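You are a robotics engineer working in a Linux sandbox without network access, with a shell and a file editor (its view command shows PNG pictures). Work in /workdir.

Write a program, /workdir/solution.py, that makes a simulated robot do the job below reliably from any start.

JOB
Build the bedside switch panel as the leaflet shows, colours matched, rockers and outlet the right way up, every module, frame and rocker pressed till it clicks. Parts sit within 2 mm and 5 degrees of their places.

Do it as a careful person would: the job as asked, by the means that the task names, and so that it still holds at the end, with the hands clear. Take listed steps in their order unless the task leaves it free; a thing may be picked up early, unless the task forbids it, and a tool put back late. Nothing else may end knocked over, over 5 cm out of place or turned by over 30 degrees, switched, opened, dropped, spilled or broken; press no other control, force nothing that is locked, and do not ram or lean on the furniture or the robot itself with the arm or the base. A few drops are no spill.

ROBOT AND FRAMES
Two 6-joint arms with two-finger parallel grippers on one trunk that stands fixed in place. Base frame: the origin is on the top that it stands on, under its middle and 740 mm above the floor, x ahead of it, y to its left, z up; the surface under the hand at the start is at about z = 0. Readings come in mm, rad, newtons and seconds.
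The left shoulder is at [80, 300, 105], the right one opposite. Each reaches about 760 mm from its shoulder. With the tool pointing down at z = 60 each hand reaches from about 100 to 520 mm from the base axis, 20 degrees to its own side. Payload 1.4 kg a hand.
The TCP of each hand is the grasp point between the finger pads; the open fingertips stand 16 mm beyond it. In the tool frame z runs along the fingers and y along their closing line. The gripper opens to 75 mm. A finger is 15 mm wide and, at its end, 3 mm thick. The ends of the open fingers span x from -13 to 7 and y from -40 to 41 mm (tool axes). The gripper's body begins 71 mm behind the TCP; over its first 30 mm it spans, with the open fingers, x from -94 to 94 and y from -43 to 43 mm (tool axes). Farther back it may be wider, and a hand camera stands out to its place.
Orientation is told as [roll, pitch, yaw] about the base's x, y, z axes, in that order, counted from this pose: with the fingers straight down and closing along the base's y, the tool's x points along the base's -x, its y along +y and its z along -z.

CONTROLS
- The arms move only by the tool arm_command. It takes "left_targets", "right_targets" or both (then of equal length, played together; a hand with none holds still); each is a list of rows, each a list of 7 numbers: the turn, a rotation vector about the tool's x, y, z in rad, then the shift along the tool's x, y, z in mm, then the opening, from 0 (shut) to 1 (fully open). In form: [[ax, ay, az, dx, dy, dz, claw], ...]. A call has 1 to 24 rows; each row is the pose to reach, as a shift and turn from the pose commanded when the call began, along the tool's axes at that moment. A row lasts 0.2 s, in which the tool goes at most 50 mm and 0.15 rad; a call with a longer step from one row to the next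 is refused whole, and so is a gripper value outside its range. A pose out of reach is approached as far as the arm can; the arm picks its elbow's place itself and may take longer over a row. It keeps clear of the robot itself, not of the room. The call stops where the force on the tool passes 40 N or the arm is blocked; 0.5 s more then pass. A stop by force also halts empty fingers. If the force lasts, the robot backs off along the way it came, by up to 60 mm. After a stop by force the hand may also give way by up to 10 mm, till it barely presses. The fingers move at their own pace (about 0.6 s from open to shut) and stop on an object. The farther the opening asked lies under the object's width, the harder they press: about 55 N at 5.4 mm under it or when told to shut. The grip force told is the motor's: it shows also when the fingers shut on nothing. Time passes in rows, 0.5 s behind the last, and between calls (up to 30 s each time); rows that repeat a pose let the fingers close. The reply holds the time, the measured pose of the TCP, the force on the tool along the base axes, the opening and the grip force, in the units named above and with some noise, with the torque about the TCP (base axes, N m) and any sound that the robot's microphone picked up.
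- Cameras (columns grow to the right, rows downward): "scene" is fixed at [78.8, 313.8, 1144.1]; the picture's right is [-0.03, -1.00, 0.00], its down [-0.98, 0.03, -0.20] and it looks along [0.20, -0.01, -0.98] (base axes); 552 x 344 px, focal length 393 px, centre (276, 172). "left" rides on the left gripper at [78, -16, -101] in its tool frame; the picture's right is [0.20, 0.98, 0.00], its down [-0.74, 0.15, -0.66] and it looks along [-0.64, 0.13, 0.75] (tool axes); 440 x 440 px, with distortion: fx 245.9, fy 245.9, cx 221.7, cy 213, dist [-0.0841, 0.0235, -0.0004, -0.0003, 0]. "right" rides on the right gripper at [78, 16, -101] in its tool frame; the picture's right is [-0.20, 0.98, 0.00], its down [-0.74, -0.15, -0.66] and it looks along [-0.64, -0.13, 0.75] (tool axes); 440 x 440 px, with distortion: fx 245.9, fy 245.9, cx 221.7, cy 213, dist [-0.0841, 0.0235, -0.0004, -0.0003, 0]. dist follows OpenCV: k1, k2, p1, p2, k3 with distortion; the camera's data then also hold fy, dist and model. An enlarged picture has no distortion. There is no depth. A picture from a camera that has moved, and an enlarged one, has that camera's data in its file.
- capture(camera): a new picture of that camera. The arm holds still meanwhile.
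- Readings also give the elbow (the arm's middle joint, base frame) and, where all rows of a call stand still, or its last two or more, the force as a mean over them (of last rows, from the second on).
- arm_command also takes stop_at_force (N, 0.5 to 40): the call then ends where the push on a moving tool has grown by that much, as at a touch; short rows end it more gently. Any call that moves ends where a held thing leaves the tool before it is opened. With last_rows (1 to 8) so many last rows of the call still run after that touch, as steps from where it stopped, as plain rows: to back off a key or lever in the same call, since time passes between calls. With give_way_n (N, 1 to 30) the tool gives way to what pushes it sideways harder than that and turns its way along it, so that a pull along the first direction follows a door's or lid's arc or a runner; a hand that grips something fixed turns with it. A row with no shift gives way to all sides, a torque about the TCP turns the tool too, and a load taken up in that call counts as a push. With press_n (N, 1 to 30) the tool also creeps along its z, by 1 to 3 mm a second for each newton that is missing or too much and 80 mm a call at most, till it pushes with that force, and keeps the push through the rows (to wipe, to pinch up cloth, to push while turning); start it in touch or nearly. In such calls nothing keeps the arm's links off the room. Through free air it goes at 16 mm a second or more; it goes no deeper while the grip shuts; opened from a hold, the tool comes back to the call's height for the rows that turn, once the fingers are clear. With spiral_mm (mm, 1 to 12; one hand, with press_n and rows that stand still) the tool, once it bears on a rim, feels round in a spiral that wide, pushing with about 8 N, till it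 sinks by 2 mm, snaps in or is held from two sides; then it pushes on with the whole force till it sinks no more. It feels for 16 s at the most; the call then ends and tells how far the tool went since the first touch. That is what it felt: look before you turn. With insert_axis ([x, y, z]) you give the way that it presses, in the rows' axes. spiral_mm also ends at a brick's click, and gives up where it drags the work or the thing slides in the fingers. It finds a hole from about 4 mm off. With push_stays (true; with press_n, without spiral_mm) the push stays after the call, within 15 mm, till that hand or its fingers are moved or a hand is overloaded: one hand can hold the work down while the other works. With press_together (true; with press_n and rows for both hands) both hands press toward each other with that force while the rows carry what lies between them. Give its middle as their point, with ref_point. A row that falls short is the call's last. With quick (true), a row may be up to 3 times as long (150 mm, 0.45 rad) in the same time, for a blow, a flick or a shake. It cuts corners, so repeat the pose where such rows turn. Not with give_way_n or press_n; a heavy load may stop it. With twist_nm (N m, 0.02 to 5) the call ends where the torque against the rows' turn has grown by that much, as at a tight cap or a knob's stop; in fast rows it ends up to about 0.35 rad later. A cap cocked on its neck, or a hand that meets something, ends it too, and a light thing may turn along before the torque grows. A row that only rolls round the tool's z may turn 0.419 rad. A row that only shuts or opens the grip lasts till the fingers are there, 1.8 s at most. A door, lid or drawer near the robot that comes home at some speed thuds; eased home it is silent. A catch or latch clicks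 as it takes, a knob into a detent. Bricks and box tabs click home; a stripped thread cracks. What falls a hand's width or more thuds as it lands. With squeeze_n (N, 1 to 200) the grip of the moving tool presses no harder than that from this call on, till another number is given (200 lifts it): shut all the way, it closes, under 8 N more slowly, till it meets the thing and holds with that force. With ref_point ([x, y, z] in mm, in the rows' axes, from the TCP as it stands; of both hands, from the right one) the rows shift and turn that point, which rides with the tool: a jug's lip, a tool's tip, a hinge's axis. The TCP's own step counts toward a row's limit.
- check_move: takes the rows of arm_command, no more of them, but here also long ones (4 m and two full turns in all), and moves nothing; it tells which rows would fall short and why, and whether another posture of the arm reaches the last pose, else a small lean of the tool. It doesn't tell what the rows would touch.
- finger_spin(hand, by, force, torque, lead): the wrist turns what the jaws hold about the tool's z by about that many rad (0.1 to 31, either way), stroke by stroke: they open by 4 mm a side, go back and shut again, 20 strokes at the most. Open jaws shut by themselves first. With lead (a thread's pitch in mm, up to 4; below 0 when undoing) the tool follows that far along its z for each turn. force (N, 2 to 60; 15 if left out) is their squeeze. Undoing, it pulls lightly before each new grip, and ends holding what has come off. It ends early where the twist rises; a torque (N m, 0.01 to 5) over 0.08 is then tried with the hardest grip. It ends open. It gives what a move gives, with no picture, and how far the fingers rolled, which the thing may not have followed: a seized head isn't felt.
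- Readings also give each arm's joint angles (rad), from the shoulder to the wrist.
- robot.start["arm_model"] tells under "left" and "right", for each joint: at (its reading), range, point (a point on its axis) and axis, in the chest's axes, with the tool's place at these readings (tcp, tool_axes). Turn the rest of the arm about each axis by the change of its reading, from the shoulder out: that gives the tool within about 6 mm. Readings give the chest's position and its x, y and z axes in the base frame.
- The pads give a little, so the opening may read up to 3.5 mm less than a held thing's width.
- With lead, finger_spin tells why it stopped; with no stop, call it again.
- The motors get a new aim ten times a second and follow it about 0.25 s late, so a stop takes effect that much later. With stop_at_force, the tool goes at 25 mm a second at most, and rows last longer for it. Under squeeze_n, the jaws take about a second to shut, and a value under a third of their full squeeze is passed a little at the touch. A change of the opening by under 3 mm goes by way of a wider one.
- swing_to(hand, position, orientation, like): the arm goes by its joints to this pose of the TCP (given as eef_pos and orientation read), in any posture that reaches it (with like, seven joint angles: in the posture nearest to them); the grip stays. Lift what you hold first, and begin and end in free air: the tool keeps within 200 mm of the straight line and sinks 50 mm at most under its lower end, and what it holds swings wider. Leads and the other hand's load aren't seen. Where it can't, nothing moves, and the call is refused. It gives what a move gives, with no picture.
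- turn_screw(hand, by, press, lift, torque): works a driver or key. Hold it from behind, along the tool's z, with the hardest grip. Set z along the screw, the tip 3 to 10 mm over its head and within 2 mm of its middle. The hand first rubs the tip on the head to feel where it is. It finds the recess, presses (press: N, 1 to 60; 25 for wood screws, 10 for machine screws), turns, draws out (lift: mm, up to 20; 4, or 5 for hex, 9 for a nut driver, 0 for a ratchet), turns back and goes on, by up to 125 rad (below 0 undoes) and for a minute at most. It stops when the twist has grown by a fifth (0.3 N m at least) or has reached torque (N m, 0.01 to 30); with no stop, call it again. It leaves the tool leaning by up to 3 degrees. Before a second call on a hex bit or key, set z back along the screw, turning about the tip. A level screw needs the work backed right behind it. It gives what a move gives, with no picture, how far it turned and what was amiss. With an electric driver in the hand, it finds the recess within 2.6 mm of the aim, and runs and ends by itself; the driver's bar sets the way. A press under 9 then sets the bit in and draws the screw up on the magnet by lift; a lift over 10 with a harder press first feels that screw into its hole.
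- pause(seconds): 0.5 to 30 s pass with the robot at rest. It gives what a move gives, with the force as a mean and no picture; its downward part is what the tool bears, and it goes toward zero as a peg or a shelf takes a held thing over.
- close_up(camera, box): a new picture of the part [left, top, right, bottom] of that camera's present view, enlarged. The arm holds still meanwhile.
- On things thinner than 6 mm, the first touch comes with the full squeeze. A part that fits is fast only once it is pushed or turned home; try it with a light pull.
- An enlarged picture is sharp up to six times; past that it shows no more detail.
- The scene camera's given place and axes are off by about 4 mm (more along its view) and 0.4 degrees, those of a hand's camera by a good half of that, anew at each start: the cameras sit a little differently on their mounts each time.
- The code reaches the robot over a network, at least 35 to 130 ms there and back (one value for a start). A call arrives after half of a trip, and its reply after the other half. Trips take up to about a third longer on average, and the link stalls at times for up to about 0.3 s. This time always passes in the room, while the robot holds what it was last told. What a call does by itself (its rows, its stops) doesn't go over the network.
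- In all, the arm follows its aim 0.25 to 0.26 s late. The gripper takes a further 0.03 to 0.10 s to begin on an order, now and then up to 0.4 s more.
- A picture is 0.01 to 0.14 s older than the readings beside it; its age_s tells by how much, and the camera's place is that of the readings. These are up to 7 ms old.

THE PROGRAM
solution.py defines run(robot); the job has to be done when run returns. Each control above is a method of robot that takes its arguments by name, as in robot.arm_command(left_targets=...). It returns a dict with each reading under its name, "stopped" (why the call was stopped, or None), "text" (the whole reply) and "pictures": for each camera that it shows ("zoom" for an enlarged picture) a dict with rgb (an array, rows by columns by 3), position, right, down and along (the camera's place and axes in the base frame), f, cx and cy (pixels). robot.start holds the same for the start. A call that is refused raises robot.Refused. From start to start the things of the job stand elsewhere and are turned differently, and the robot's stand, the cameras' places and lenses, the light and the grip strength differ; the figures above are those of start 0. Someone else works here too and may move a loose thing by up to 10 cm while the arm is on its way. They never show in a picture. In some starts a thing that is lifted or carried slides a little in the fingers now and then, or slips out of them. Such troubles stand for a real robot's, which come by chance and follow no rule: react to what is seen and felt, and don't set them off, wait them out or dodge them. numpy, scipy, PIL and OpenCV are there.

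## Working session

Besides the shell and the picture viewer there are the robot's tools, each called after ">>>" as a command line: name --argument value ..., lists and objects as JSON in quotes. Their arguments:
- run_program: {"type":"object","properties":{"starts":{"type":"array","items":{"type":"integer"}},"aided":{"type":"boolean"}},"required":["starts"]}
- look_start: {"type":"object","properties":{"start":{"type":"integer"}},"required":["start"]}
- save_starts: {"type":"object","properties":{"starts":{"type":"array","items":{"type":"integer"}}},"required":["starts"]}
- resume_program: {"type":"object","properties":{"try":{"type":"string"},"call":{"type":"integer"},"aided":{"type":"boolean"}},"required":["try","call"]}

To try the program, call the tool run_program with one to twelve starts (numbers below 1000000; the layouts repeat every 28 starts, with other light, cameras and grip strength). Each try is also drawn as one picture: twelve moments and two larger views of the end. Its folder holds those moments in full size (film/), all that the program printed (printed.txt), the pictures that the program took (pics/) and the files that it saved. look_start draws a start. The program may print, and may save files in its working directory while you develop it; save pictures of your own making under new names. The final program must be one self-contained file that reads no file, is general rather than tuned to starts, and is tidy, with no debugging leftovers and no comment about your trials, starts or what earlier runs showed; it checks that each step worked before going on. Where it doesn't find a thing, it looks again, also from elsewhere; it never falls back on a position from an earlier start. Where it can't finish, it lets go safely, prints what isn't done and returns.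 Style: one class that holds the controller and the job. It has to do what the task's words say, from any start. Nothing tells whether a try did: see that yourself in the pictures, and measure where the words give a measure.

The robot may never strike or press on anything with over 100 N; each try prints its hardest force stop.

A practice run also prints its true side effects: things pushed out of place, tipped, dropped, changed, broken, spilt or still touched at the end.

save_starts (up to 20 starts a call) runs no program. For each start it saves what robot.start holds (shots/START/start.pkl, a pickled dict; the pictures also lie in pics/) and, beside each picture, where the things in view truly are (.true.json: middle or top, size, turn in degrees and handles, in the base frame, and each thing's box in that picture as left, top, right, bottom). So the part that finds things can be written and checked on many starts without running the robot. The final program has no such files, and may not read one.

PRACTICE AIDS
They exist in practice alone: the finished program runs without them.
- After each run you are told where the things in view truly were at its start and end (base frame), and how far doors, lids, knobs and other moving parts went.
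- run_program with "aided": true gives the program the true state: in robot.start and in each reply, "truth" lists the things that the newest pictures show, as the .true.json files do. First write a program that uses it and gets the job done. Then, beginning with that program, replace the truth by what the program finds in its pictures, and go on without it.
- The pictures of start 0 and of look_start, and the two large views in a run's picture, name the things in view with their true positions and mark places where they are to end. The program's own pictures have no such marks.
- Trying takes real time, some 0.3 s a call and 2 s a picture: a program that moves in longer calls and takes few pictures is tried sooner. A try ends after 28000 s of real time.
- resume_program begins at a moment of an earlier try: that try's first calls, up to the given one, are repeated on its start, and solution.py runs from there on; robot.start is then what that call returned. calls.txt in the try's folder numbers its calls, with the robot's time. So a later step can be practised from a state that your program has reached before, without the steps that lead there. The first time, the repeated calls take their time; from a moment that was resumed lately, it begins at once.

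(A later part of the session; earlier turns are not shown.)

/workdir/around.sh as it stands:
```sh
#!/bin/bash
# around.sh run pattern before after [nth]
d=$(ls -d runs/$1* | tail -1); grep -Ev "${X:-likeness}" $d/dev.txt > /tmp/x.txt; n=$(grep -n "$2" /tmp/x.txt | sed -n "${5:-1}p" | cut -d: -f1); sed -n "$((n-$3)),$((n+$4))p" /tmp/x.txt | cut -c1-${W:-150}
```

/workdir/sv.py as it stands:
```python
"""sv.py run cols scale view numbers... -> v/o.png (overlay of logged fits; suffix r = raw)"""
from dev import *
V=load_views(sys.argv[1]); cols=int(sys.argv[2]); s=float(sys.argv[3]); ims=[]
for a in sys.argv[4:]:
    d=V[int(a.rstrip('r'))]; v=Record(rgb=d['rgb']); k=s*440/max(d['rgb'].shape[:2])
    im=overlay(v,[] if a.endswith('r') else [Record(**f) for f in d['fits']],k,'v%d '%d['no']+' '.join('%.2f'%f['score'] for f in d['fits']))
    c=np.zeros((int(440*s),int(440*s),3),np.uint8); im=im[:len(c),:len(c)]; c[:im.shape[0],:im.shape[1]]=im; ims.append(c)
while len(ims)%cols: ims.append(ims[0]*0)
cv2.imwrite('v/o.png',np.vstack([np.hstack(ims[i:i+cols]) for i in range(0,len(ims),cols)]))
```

```bash
cd /workdir && X='likeness|recognise.*None|fit v' W=170 ./around.sh 026_start61 'insert left (129' 0 50; X='likeness|recognise.*None|fit v|held off|settled' W=170 ./around.sh 026_start67 'insert left (43' 0 50; export OMP_NUM_THREADS=1; python3 sv.py 026_start67 3 1.2 1r 1 59r && cp v/o.png v/o1.png
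```

```text
 248   589   insert left (129 0 28)
 251   597     travelled left [-0.58 -0.01  0.31 -0.3   0.01 -1.01] [283. 195. 112.]
 252   597     look v58 left f 437
 252   597     held off [-0.3  0.7  2.5] [-0.2  1.1 -0.2]
 252   597     box (280 325 0 -89deg up 1.00) err 1.8 -0.9 0.4deg foot 0 tilt 0 errs [ 0.3 -0.2 -0.6 -0.  -0.4  1.9  0.1  0.3] [-3. -0. -5.]
 252   597     line_up left (129 0 28) (279 324 -1)
 254   609       settled miss [-0.2  0.1  0.2] [-0.1  0.  -0.1]
 255   609       look v59 left f 441
 255   609       held off [-0.1  0.6  2.5] [-0.   1.3 -0.3]
 257   620       settled miss [-0.6  0.1 -0.7] [-0.   0.3 -0.2]
 258   620       look v60 left f 441
 258   620       held off [-0.   0.6  2.2] [-0.   1.4 -0.3]
 259   626       settled miss [-0.  -0.2  0.2] [-0.1 -0.1  0.2]
 260   626       look v61 left f 441
 260   626       held off [0.  0.7 2.6] [ 0.1  1.4 -0.3]
 261   633       settled miss [-0.2 -0.3 -0. ] [-0.  -0.1  0.2]
 262   633       look v62 left f 441
 262   633       held off [0.1 0.7 2.3] [ 0.1  1.4 -0.3]
 263   640       settled miss [0.  0.1 0.3] [-0.1  0.   0.2]
 264   640       look v63 left f 441
 264   640       held off [0.  0.5 2.7] [ 0.1  1.3 -0.2]
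 265   645     stroke to h 18.0 F 3.0: at [-0.  -0.4 21.1] [-0.2 -0.4  0.1] force [0.5, 0.2, 4.7] w 43.7
 266   649     stroke to h 0.0 F 24.0: at [-1.9  0.6 15.1] [-0.4 -0.2 -0. ] force [1.1, 0.6, 34.6] w 43.7
 267   651     stroke to h 15.1 F 1.0: at [ 0.8  0.6 20.9] [-0.2 -0.6  0.1] force [-0.5, -0.5, 3.8] w 43.7
 268   652     grip 52.2 -> 51.4
 269   654     stroke to h 18.0 F 0.0: at [-0.3  0.  17.3] [0.2 0.  0.1] force [-0.6, 0.1, -1.1] w 51.4
 269   654 press outlet 22
 269   654   approach outlet (279 311 -2)
 271   661   settled miss [-0.6 -0.4  0.5] [-0.  0.  0.]
 272   664   stroke to h 0.0 F 22.0: at [-2.8  0.9  5.5] [ 0.1  0.2 -0. ] force [0.2, -1.0, 25.6] w 43.4
 273   666   stroke to h 16.0 F 0.0: at [-0.6  1.  16.6] [ 0.1 -0.3 -0.1] force [-1.6, 0.6, -1.6] w 43.4
 273   666 press outlet 30
 273   666   approach outlet (280 325 0)
 274   667   inspect left outlet
 275   667     look v64 left f 484
 275   667     box (280 325 0 -89deg up 1.00) err 2.0 -0.7 0.5deg foot 0 tilt 0 errs [ 0.3 -0.2 -0.6 -0.1 -0.3  1.9  0.1  0.3] [-3. -0. -5.]
 275   667     lose outlet [282.95 196.16  32.  ]
 275   667 search outlet
 278   674   travelled left [-1.27 -0.21  0.01 -0.25  0.86 -1.83] [284.  94. 336.]
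 279   674   look v65 left f 246
 279   674   box (280 325 0 -89deg up 1.00) err 1.8 -1.2 0.4deg foot 0 tilt 0 errs [ 0.3 -0.3 -0.7  0.1 -0.3  1.9  0.1  0.3] [-2. -0. -6.]
 279   674   scan v65
 279   674   hunt v65 outlet [282.95 196.16  32.  ] 150
 282   690   travelled left [ 0.   -0.45 -0.7  -0.12  0.    0.  ] [214. 299. 478.]
 285   698   travelled right [ 0.42 -0.21  0.17 -0.09  0.86 -1.83] [214. -60. 284.]
 286   698   look v66 right f 246
 286   698   box (279 325 0 -89deg up 1.00) err 1.1 -0.8 0.2deg foot 0 tilt 0 errs [ 0.1  0.2  0.1  0.3 -1.2  2.6  0.1  0.3] [2. 6. 1.]
 286   698   scan v66
 286   698   hunt v66 outlet [282.95 196.16  32.  ] 180
 288   707   travelled right [ 0.71 -0.21  0.17 -0.09  0.86 -1.83] [141. -27. 285.]
 289   707   look v67 right f 246
 240   530   insert left (43 0 28)
 242   536     travelled left [ 0.36 -0.06  0.37 -0.29 -0.01  1.17] [295. 345. 110.]
 243   536     look v59 left f 435
 243   536     box (295 301 0 91deg up 1.00) err 0.5 -0.7 -178.9deg foot 0 tilt 0 errs [ 0.1 -0.7 -0.4 -0.6  0.8  3.4  0.1  0.3] [-4. -0. -6.]
 243   536     line_up left (43 0 28) (294 302 -1)
 245   542       look v60 left f 437
 248   553       look v61 left f 437
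 249   557     stroke to h 18.0 F 3.0: at [-0.3  0.6 22.1] [ 0.1 -0.4  0.2] force [0.6, -0.2, 5.5] w 43.6
 250   559     stroke to h 29.0 F 0.0: at [-0.6 -0.3 28.7] [-0.  -0.3  0.2] force [0.1, 0.5, -0.7] w 43.6
 250   559     line_up left (43 0 28) (295 302 0)
 253   569       look v62 left f 435
 254   573     stroke to h 18.0 F 3.0: at [ 0.4  0.5 21.6] [ 0.2 -0.4 -0.3] force [0.4, 0.3, 5.8] w 43.6
 255   575     stroke to h 29.0 F 0.0: at [ 0.7 -0.3 28.8] [-0.1 -0.3 -0.2] force [-0.3, 0.4, -1.1] w 43.6
 255   575     line_up left (43 0 28) (294 302 0)
 257   580       look v63 left f 437
 260   591       look v64 left f 435
 261   595     stroke to h 18.0 F 3.0: at [ 0.   0.6 21.3] [ 0.1 -0.2 -0.1] force [0.2, 1.1, 5.6] w 43.6
 262   599     stroke to h 0.0 F 24.0: at [-2.   0.4 15.5] [ 0.1 -0.4  0.1] force [0.5, 0.9, 35.8] w 43.7
 263   600     stroke to h 15.5 F 1.0: at [ 0.5 -0.3 21.1] [-0.  -0.9  0.2] force [0.0, 0.0, 2.9] w 43.7
 264   602     grip 52.1 -> 51.7
 265   604     stroke to h 18.0 F 0.0: at [-0.2 -0.3 17.2] [-0.2  0.  -0.2] force [-0.4, 0.0, -0.9] w 51.7
 265   604 press grey module 22
 265   604   approach grey module (294 302 1)
 268   614   stroke to h 0.0 F 22.0: at [-2.1  0.8  6.6] [0.1 0.1 0.2] force [0.3, 0.5, 26.9] w 44.0
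 269   616   stroke to h 16.0 F 0.0: at [-1.6 -0.3 17.4] [-0.1 -0.7 -0. ] force [-2.9, -2.1, -2.0] w 44.0
 269   616 press grey module 30
 269   616   approach grey module (295 301 0)
 270   617   inspect left grey module
 271   617     look v65 left f 481
 271   617     box (294 301 0 91deg up 1.00) err 0.3 -0.8 -179.0deg foot 0 tilt 0 errs [ 0.1 -0.7 -0.4 -0.6  0.8  3.4  0.1  0.3] [-4. -0. -6.]
 271   617     lose grey module [293.74 344.25  32.  ]
 271   617 search grey module
 276   632   travelled left [-1.19 -0.21  0.17 -0.09  0.86 -1.83] [287. 140. 285.]
 277   632   look v66 left f 246
 277   632   box (294 301 0 91deg up 1.00) err 0.3 -1.2 -179.1deg foot 0 tilt 0 errs [ 0.1 -0.7 -0.4 -0.6  0.8  3.4  0.1  0.3] [-4. -1. -6.]
 277   632   scan v66
 278   632     look v67 left f 556
 279   632     look v68 left f 545
 279   632   hunt v66 grey module [293.74 344.25  32.  ] 150
 280   632     look v69 left f 552
 282   644   travelled left [-0.67 -0.21  0.17 -0.09  0.86 -1.83] [336. 275. 284.]
 283   644   look v70 left f 246
 283   644   box (295 301 0 91deg up 1.00) err 0.6 -0.6 -179.0deg foot 0 tilt 0 errs [ 0.1 -0.7 -0.5 -0.5  0.8  3.4  0.1  0.3] [-4. -1. -7.]
 283   644   scan v70
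 284   644     look v71 left f 555
 285   644     look v72 left f 557
 285   644   hunt v70 grey module [293.74 344.25  32.  ] 180
 286   644     look v73 left f 583
 289   660   travelled left [ 0.   -0.45 -0.7  -0.12  0.    0.  ] [212. 301. 482.]
 289   660   resync right
 293   667   travelled right [ 0.55 -0.21  0.17 -0.09  0.86 -1.83] [182. -46. 287.]
```

View /workdir/v/o1.png

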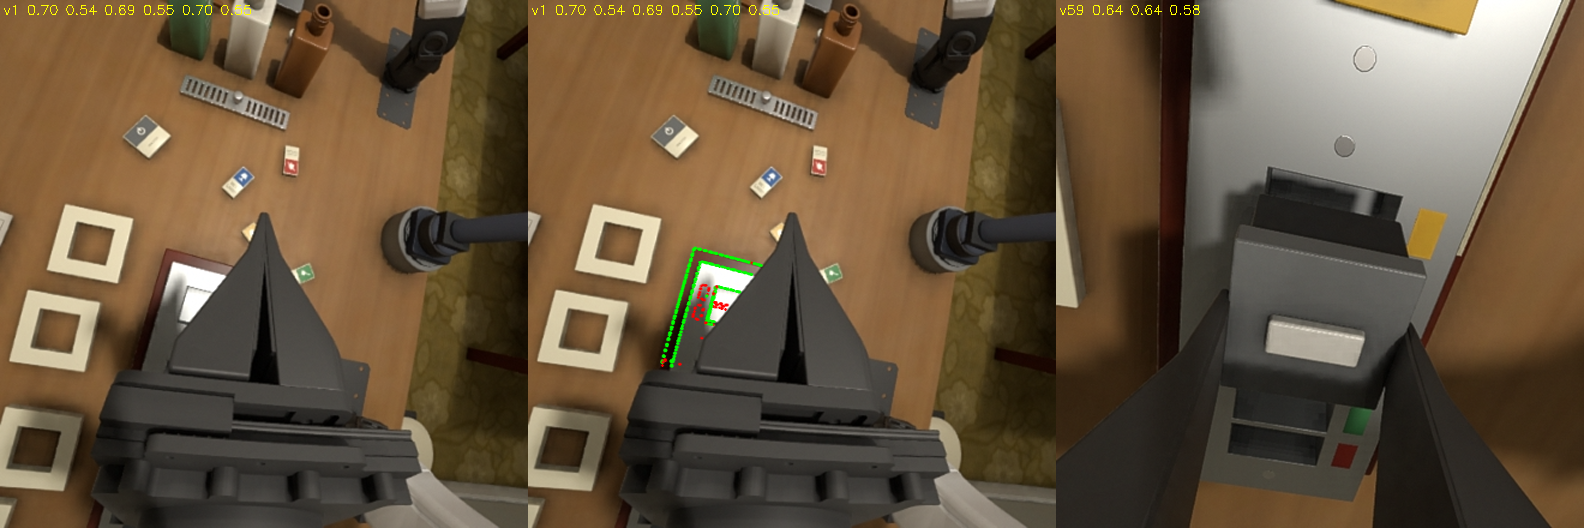

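```bash
cd /workdir && export OMP_NUM_THREADS=1; X='likeness' W=170 ./around.sh 026_start61 'line_up left (129' 0 32 | grep -v "held off"; python3 sv.py 026_start61 3 1.2 59r 59 63 64r 58 57; python3 stats.py 026
```

```text
 252   597     line_up left (129 0 28) (279 324 -1)
 254   609       settled miss [-0.2  0.1  0.2] [-0.1  0.  -0.1]
 255   609       look v59 left f 441
 255   609       fit v59 n834 score 0.50 len 335 step [ 0.5 -0.8 -1.3] [1.3 0.4 0.2]
 255   609       fit v59 n834 score 0.50 len 337 step [ 0.5 -0.8 -1.4] [1.4 0.4 0.3]
 255   609       fit v59 n13632 score 0.69 len 550 step [ 0.3 -0.6 -0.7] [-0.3  0.1 -0.1]
 257   620       settled miss [-0.6  0.1 -0.7] [-0.   0.3 -0.2]
 258   620       look v60 left f 441
 258   620       fit v60 n834 score 0.51 len 327 step [ 0.5 -0.7 -0.9] [1.3 0.3 0.2]
 258   620       fit v60 n834 score 0.51 len 337 step [ 0.5 -0.7 -1. ] [1.4 0.4 0.2]
 258   620       fit v60 n13632 score 0.69 len 505 step [-0.1 -2.8 -0. ] [-0.2  0.1 -0. ]
 259   626       settled miss [-0.  -0.2  0.2] [-0.1 -0.1  0.2]
 260   626       look v61 left f 441
 260   626       fit v61 n834 score 0.49 len 340 step [ 0.5 -0.7 -1.3] [1.3 0.4 0.2]
 260   626       fit v61 n834 score 0.49 len 340 step [ 0.5 -0.7 -1.4] [1.4 0.5 0.2]
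 260   626       fit v61 n834 score 0.49 len 340 step [ 0.3 -0.7 -1.4] [ 1.6  0.9 11.6]
 260   626       fit v61 n834 score 0.49 len 340 step [ 0.7 -0.8 -1.5] [  1.2   0.1 -11.1]
 260   626       fit v61 n834 score 0.49 len 340 step [ 0.7 -9.8 -2.7] [-15.7   0.1   0.5]
 260   626       fit v61 n834 score 0.49 len 331 step [ 0.3  8.3 -3. ] [18.6  0.8 -0.1]
 260   626       fit v61 n13632 score 0.66 len 544 step [ 0.2 -3.9 -0.4] [-0.1  0.   0. ]
 261   633       settled miss [-0.2 -0.3 -0. ] [-0.  -0.1  0.2]
 262   633       look v62 left f 441
 262   633       fit v62 n834 score 0.49 len 339 step [ 0.6 -0.6 -1. ] [1.4 0.5 0.2]
 262   633       fit v62 n834 score 0.49 len 339 step [ 0.5 -0.6 -1.1] [1.5 0.6 0.2]
 262   633       fit v62 n834 score 0.48 len 340 step [ 0.4 -0.5 -1.1] [ 1.6  1.  11.5]
 262   633       fit v62 n834 score 0.49 len 339 step [ 0.7 -0.6 -1.1] [  1.2   0.2 -11.2]
 262   633       fit v62 n834 score 0.48 len 340 step [ 0.7 -9.7 -2.3] [-15.7   0.2   0.5]
 262   633       fit v62 n834 score 0.48 len 336 step [ 0.3  8.5 -2.6] [18.6  0.9 -0.2]
 262   633       fit v62 n13632 score 0.61 len 549 step [ 0.2 -3.7  0.1] [-0.1  0.  -0. ]
026_start56   88   202   green module line_up no 2
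026_start57  361   852   green rocker line_up no 2
026_start58  216   510     ! arm_command {'heard': 'pop'}
026_start60  498  1258   ! arm_command {'heard': 'snap, pop'}
026_start65  372   912   green rocker line_up no 2
026_start65  379   935   green rocker line_up no 3
026_start65  493  1234   ! arm_command {'heard': 'snap, pop'}
026_start66  577  1482     ! arm_command {'heard': 'snap, pop'}
026_start67  250   559   grey module line_up no 2
026_start67  255   575   grey module line_up no 3
026_start67  706  1394   ! check_move {'left hand would fall short': 'row 22, 23 (row 22: joint 4 at its end (1 is at the shoulder); short by 30.0 mm and 0.908 ra
held frame 164 mean [-0.1 -0.2  0.4  0.1  0.  -0. ] min [-2.4 -1.2 -2.4 -0.8 -0.7 -0.4] max [2.6 1.4 2.3 0.8 1.  0.3]
held module 341 mean [-0.5  0.   0.2  0.   0.1  0.1] min [-6.5 -1.9 -3.4 -1.9 -1.8 -2.1] max [2.9 2.2 9.9 2.3 2.5 1.2]
held rocker 287 mean [-1.   0.   1.5 -0.2  1.5 -0.5] min [-10.5  -1.9  -4.   -2.2 -29.6  -1.9] max [3.4 2.2 6.2 2.  9.4 1.4]
hover frame 45 mean [19.1  0.4 -0.7 -0.1] min [17.1 -1.9 -2.7 -0.9] max [21.   4.3  3.2  0.7]
hover module 105 mean [20.  -0.1 -0.1  0.2] min [14.9 -5.5 -6.4 -1. ] max [22.5  6.5  3.7  1.9]
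hover rocker 105 mean [19.6  0.3 -0.9  0. ] min [15.8 -5.  -5.9 -1.1] max [23.2 11.   2.6  1.6]
stroke frame h0.0 F22.0 40 mean [-1.1 -0.7 -2.2] min [-5.4 -4.6 -4.7] max [ 2.3  3.4 -0.6]
stroke frame h2.0 F3.0 30 mean [-0.4 -0.1  1.3] min [-1.7 -1.2  0. ] max [1.1 1.2 2.9]
stroke frame h7.0 F3.0 10 mean [-0.5 -0.2  5.7] min [-0.8 -1.4  4.4] max [0.9 1.  6.9]
stroke module h-3.0 F3.0 19 mean [-0.4 -0.1  0.3] min [-3.9 -3.6 -2.4] max [3.1 3.1 3.5]
stroke module h0.0 F22.0 7 mean [-1.5  1.  -0. ] min [-2.8 -3.  -2.9] max [-0.1  4.4  6.6]
stroke module h0.0 F24.0 72 mean [-0.9 -0.2 -2.3] min [-6.2 -3.1 -6.5] max [ 1.8  7.7 15.5]
stroke module h0.0 F30.0 8 mean [-2.4 -1.2 -5.2] min [-3.9 -3.1 -6.1] max [-1.7  2.8 -4.2]
stroke module h18.0 F3.0 75 mean [-0.2  0.  16. ] min [-1.3 -1.8 11.8] max [ 1.3  3.9 22.7]
stroke rocker h-3.0 F3.0 28 mean [-0.6  0.6  0.9] min [-3.8 -3.1 -5.7] max [3.8 4.2 9.9]
stroke rocker h0.0 F22.0 66 mean [-1.2 -0.3 -3. ] min [-5.6 -7.9 -8.6] max [ 2.1  4.7 -0.1]
stroke rocker h0.0 F3.0 31 mean [0.  0.3 0. ] min [-1.4 -1.1 -2.3] max [1.5 2.1 3.3]
stroke rocker h0.0 F30.0 14 mean [-3.3 -1.1 -5.8] min [-7.9 -3.3 -9.5] max [-0.3  3.1 -4. ]
stroke rocker h3.0 F3.0 28 mean [-0.3 -0.1  2.7] min [-2.2 -1.4 -1. ] max [1.4 1.8 8.5]
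```

View /workdir/v/o.png

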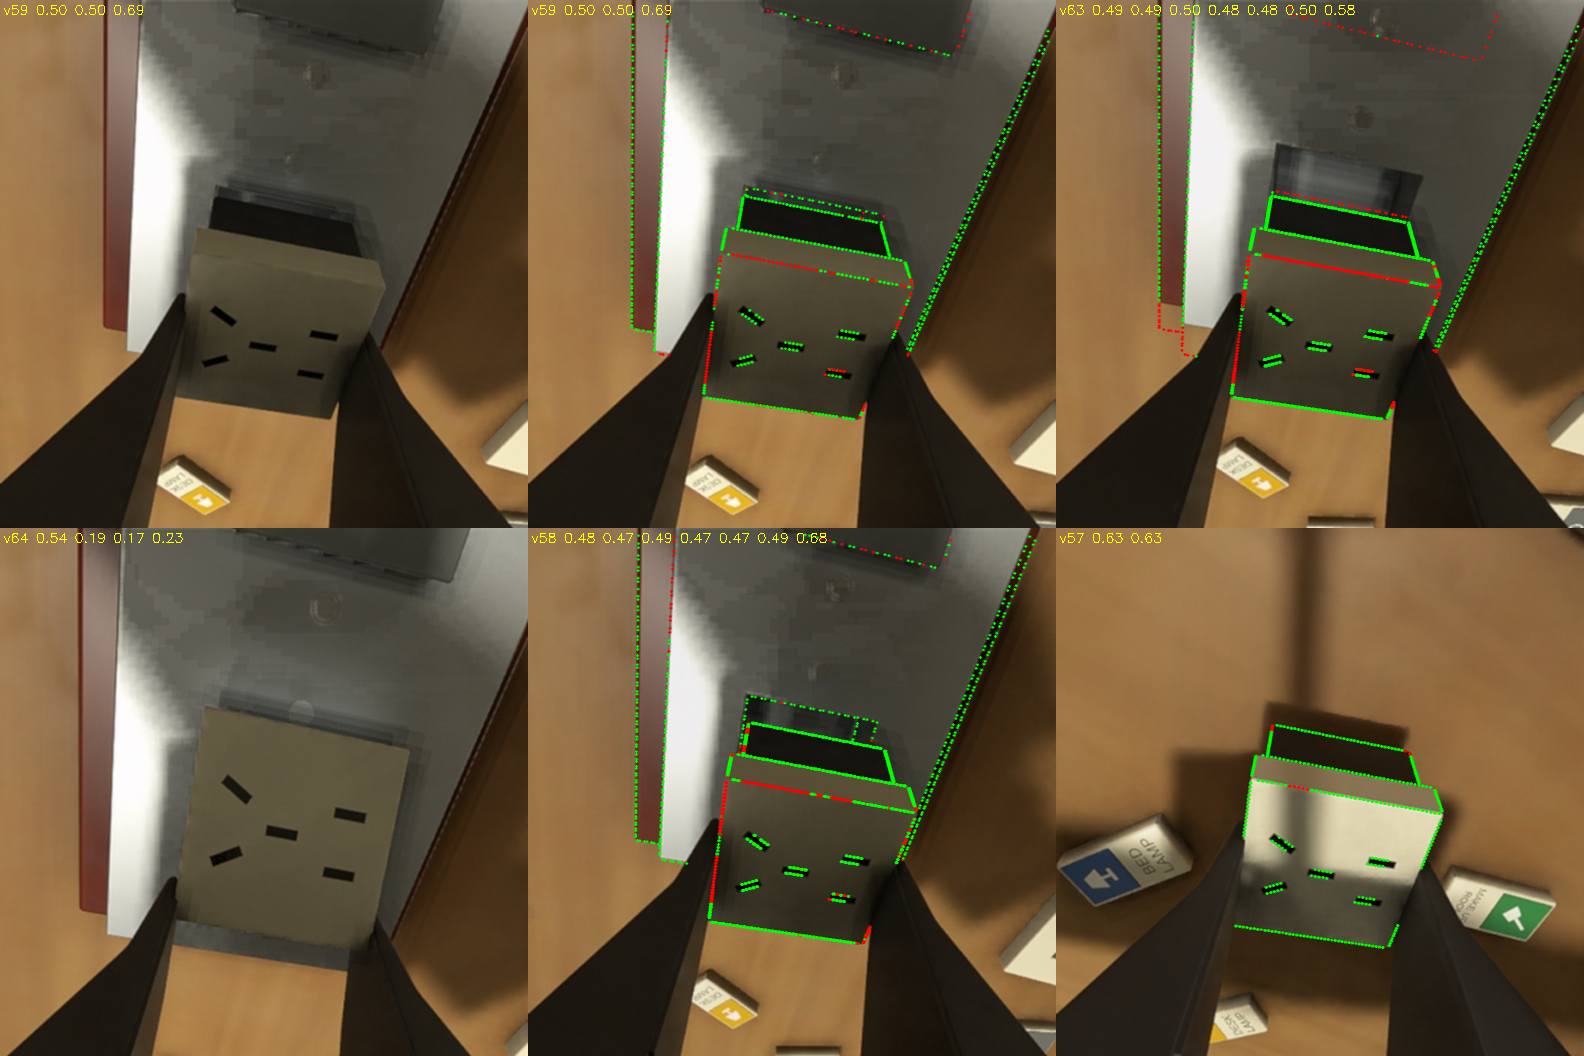

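```bash
cd /workdir && X='likeness|fit v|look v|box \(' W=150 ./around.sh 026_start56 'take green rocker' 0 48; X='likeness|fit v|look v|box \(' W=150 ./around.sh 026_start58 "'pop'" 8 10;  X='likeness|fit v|look v|box \(' W=150 ./around.sh 026_start60 "snap, pop" 8 16
```

```text
 340   883 take green rocker
 340   883   way left z [ 0.  0. -1.] y [-0.  1.  0.] at [ 1. -0. 20.] open 64 effort 0.8 rest 0.7
 344   893   travelled left [-1.08  0.22  0.32 -0.6   0.01 -0.67] [235.  64.  47.]
 345   893   recognise green rocker 1.88 (231 67 2 -98deg up 1.00) err -0.7 -0.3 0.0deg foot 0 tilt 0
 345   893   note green rocker 1.88 (231 66 0 -98deg up 1.00) err -0.7 -1.2 0.0deg foot 0 tilt 0
 346   899   settled miss [-0.6 -1.2  0.9] [-0.1 -0.   0. ]
 347   901   stroke to h 0.0 F 0.8: at [-1.3 -1.7  2. ] [-0.5 -0.2 -0. ] force [-0.5, 0.0, 0.2] w 64.0
 348   903   grip 0 -> 43.2
 348   903   lose green rocker [231.27  66.72   6.67]
 349   905   stroke to h 24.0 F 0.0: at [-1.3 -0.8 21.1] [-0.2  0.1  0.1] force [-0.6, -0.6, -0.7] w 43.2
 350   905   held off [ 1.  -0.1  3.8] [-0.5  7.2 -1.9]
 350   905 deliver left
 350   905   free_spot left .
 350   905   put_down left (240 576 -0) (240 576 -0)
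 353   914     travelled left [ 0.96  0.23  0.27 -0.58 -0.12 -1.42] [239. 576.  50.]
 354   917     stroke to h -3.0 F 3.0: at [-1.2 -1.8 -0.1] [-0.2  0.3  0.3] force [-0.4, -0.6, 6.4] w 43.2
 355   918     stroke to h 0.0 F 0.5: at [ 0.6 -0.3  0.7] [-0.   0.  -0.1] force [-0.2, 0.1, 1.1] w 43.2
 356   920     grip 61.2 -> 61.3
 356   920 take green rocker
 356   920   way left z [ 0.  0. -1.] y [-0. -1.  0.] at [-1.  0. 20.] open 64 effort 0.3 rest 0.3
 360   929   travelled left [ 1.17  0.22  0.32 -0.6   0.01  1.55] [241. 576.  46.]
 361   929   recognise green rocker 1.97 (238 574 0 -23deg up 1.00) err 0.4 0.8 0.6deg foot 0 tilt 0
 361   929   note green rocker 1.97 (238 574 0 -23deg up 1.00) err 0.2 0.9 0.6deg foot 0 tilt 0
 362   934   settled miss [ 0.9  0.4 -0.7] [ 0.1 -0.   0.2]
 363   937   stroke to h 0.0 F 0.8: at [-0.5  0.4 -0.5] [0.4 0.3 0.2] force [0.5, -0.1, -0.2] w 64.2
 364   938   grip 0 -> 43.5
 364   938   lose green rocker [238.35 573.85   5.24]
 365   940   stroke to h 24.0 F 0.0: at [ 0.2  0.5 21.5] [-0.2  0.1 -0.1] force [-0.3, 0.3, 0.4] w 43.5
 366   940   held off [-0.5  0.2 -0.6] [-0.2 -0.4 -0.4]
 366   940 deliver left
 366   940   insert left (-118 0 60)
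 368   944     travelled left [ 0.86 -0.11  0.42 -0.37  0.    0.78] [236. 440. 105.]
 369   944     held off [-1.  -0.2 -0. ] [-0.1 -0.6 -0.1]
 369   944     line_up left (-118 0 60) (251 321 -0)
 371   956       settled miss [ 0.5 -0.   0.3] [0.  0.2 0.1]
 372   956       held off [-1.2  0.1 -0.5] [ 0.  -0.8 -0.2]
 373   960     stroke to h 3.0 F 3.0: at [-2.2  0.4  1.1] [0.2 0.2 0.3] force [0.6, -0.4, 1.9] w 43.5
 374   962     grip 52.0 -> 51.4
 375   963     stroke to h 18.0 F 0.0: at [-0.6 -0.5 17.5] [-0.   0.1  0.2] force [-0.6, 0.6, 0.0] w 51.4
 375   963 press green rocker 22
 375   963   approach green rocker (250 320 0)
 377   970   settled miss [ 0.1 -0.3 -0.4] [-0.1 -0.1  0.2]
 378   973   stroke to h 0.0 F 22.0: at [-2.6  2.7 -0.5] [0.7 0.8 0. ] force [0.0, 0.6, 21.3] w 21.5
 379   975   stroke to h 16.0 F 0.0: at [ 0.4  1.6 14.9] [-0.1  0.3 -0.1] force [0.8, -1.5, 0.0] w 21.5
 379   975 press green rocker 30
 379   975   approach green rocker (251 320 0)
 380   976   inspect left green rocker
 381   976     recognise green rocker 1.81 (237 436 63 -84deg up 1.00) err 0.6 0.1 -0.1deg foot 63 tilt 3
 381   976 press green rocker 30
 208   483       held off [-3.2 -0.4 -1. ] [ 0.3 -0.5 -0.4]
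 210   494       settled miss [ 0.7 -0.2  0.5] [-0.1 -0.1  0.1]
 211   494       held off [-3.1 -0.5 -0.5] [ 0.3 -0.5 -0.4]
 212   500       settled miss [-0.4  0.2 -0.2] [0.  0.1 0.1]
 213   500       held off [-3.1 -0.5 -0.8] [ 0.3 -0.5 -0.4]
 214   504     stroke to h 18.0 F 3.0: at [ 0.2  0.6 16.9] [0.1 0.1 0.3] force [1.3, -0.7, 0.1] w 43.9
 215   508     ! arm_command {'heard': 'snap'}
 215   508     stroke to h 0.0 F 24.0: at [-3.7  1.5 -4.8] [0.6 1.3 0. ] force [1.4, -3.3, 21.5] w 43.9
 216   510     ! arm_command {'heard': 'pop'}
 216   510     stroke to h 0.0 F 1.0: at [ 0.9 -0.5  0.7] [ 0.  -0.2  0.1] force [0.0, -0.2, 0.3] w 43.9
 217   511     grip 52.4 -> 52.8
 218   513     stroke to h 18.0 F 0.0: at [ 1.3 -0.2 17. ] [-0.  -0.2 -0.1] force [-0.6, -0.3, 0.2] w 52.8
 218   513 press outlet 22
 218   513   approach outlet (315 312 -2)
 220   519   settled miss [ 0.7 -0.2  0.4] [ 0.  -0.2 -0.1]
 221   522   ! arm_command {'heard': 'snap'}
 221   522   stroke to h 0.0 F 22.0: at [-2.2  2.2 -2.9] [0.6 0.8 0.1] force [-0.4, -0.5, 19.5] w 30.8
 222   524   stroke to h 16.0 F 0.0: at [ 0.6  0.5 14.5] [0.2 0.1 0. ] force [0.5, 0.4, -0.4] w 30.8
 222   524 take frame 1
 491  1241       settled miss [ 0.3 -0.1  0.3] [-0.1  0.1  0.3]
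 492  1241       held off [ 0.2  1.  -0.9] [-0.9  2.9  0.1]
 493  1244     stroke to h 0.0 F 3.0: at [ 0.1 -0.1  0.3] [-0.  -0.   0.1] force [-0.6, -0.2, 2.9] w 43.4
 494  1246     grip 51.9 -> 51.7
 495  1248     stroke to h 18.0 F 0.0: at [ 0.3 -0.5 16.2] [0.  0.2 0. ] force [0.1, -0.2, -0.4] w 51.7
 495  1248 press grey rocker 22
 495  1248   approach grey rocker (288 303 0)
 497  1254   settled miss [ 0.3 -0.1  0.2] [ 0.  -0.1  0. ]
 498  1258   ! arm_command {'heard': 'snap, pop'}
 498  1258   stroke to h 0.0 F 22.0: at [-1.8 -3.  -2.5] [-0.9  0.7  0.3] force [-1.0, 0.3, 17.9] w 22.2
 499  1260   stroke to h 16.0 F 0.0: at [ 1.  -0.3 14.6] [-0.1  0.2  0.3] force [-0.5, -0.1, 0.2] w 22.6
 499  1260 press grey rocker 30
 499  1260   approach grey rocker (288 304 0)
 500  1261   inspect left grey rocker
 501  1261     recognise grey rocker 2.15 (288 262 60 -90deg up 1.00) err 1.0 0.7 0.1deg foot 60 tilt 0
 501  1261 press grey rocker 30
 501  1261   approach grey rocker (288 304 0)
 503  1268   settled miss [ 0.1 -0.2  0.8] [-0.2  0.1  0.1]
 504  1271   stroke to h 0.0 F 30.0: at [-5.5 -2.6 -6.5] [-0.9  1.8  0.3] force [-0.5, -0.9, 24.7] w 22.3
 505  1273   stroke to h 16.0 F 0.0: at [ 0.7 -0.6 14.6] [-0.1  0.3  0.1] force [-0.5, -1.6, 0.2] w 22.5
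 505  1273 press grey rocker 30
 505  1273   approach grey rocker (288 304 0)
 506  1274   inspect left grey rocker
 507  1274     recognise grey rocker 2.17 (288 262 60 -90deg up 1.00) err 1.0 -0.4 0.2deg foot 60 tilt 0
 507  1274 press grey rocker 30
```

```bash
cd /workdir && X='likeness|fit v|look v|box \(|approach' W=150 ./around.sh 026_start56 'press green rocker 30' 0 24;  X='likeness|fit v|look v|box \(|approach' W=150 ./around.sh 026_start60 "snap, pop" -12 26; for s in 56 57 58 59 60 62 63 64 65 66; do echo -n "$s snaps $(grep -c "heard.*snap" runs/026_start$s/dev.txt): "; grep -o "press .* 30" runs/026_start$s/dev.txt | sort | uniq -c | tr -d '\n'; echo; done; grep -v "^ *[0-9]" runs/026_start60/calls.txt | head -3; cat runs/026_start60/printed.txt | head
```

```text
 379   975 press green rocker 30
 380   976   inspect left green rocker
 381   976     recognise green rocker 1.81 (237 436 63 -84deg up 1.00) err 0.6 0.1 -0.1deg foot 63 tilt 3
 381   976 press green rocker 30
 383   982   settled miss [ 0.5  0.2 -0.3] [ 0.1 -0.  -0. ]
 384   986   stroke to h 0.0 F 30.0: at [-2.9  0.3 -4.2] [ 0.2  1.1 -0.1] force [-0.2, 0.8, 26.2] w 21.5
 385   988   stroke to h 16.0 F 0.0: at [-0.6 -0.1 14.8] [-0.1 -0.  -0.1] force [0.2, 0.4, -0.8] w 21.5
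 385   988 press green rocker 30
 386   988   inspect left green rocker
 387   988     recognise green rocker 1.89 (236 436 63 -84deg up 1.00) err 0.5 0.2 -0.3deg foot 63 tilt 2
 387   988 press green rocker 30
 389   996   settled miss [ 1.   0.6 -0. ] [ 0.1 -0.2 -0.1]
 390   999   stroke to h 0.0 F 30.0: at [-3.8  0.3 -4. ] [ 0.1  1.2 -0.2] force [0.7, 0.8, 27.7] w 21.5
 391  1001   stroke to h 16.0 F 0.0: at [ 0.6  0.1 15. ] [ 0.  -0.1 -0. ] force [0.7, -0.4, -0.5] w 21.5
 391  1001 press green rocker 30
 392  1001   inspect left green rocker
 393  1001     recognise green rocker 1.85 (237 435 63 -84deg up 1.00) err 0.9 -0.7 0.0deg foot 64 tilt 1
 393  1001 press green rocker 30
 395  1008   settled miss [-0.   0.5  0.1] [ 0.1 -0.2 -0.1]
 396  1011   stroke to h 0.0 F 30.0: at [-3.5  1.  -4.1] [-0.   1.2 -0.1] force [0.0, 0.0, 25.9] w 21.5
 397  1013   stroke to h 16.0 F 0.0: at [-0.4 -0.7 13.5] [-0.  -0.1 -0.2] force [-1.2, 0.6, -1.4] w 21.5
 397  1013 press green rocker 30
 398  1014   inspect left green rocker
 399  1014     recognise green rocker 2.01 (237 437 59 -82deg up 1.00) err 0.4 -0.9 0.4deg foot 61 tilt 0
 399  1014 take blue rocker
56 snaps 14:       7 press green rocker 30      2 press yellow rocker 30
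57 snaps 15: 
58 snaps 16: 
59 snaps 15: 
60 snaps 15:       5 press grey rocker 30
62 snaps 15:       2 press yellow rocker 30
63 snaps 15:       2 press red rocker 30
64 snaps 15:       2 press yellow rocker 30
65 snaps 15:       6 press grey rocker 30
66 snaps 15:       5 press grey rocker 30      2 press yellow rocker 30
The panel is built../around.sh: line 3: n--12: arithmetic syntax error in expression (error token is "12")
```

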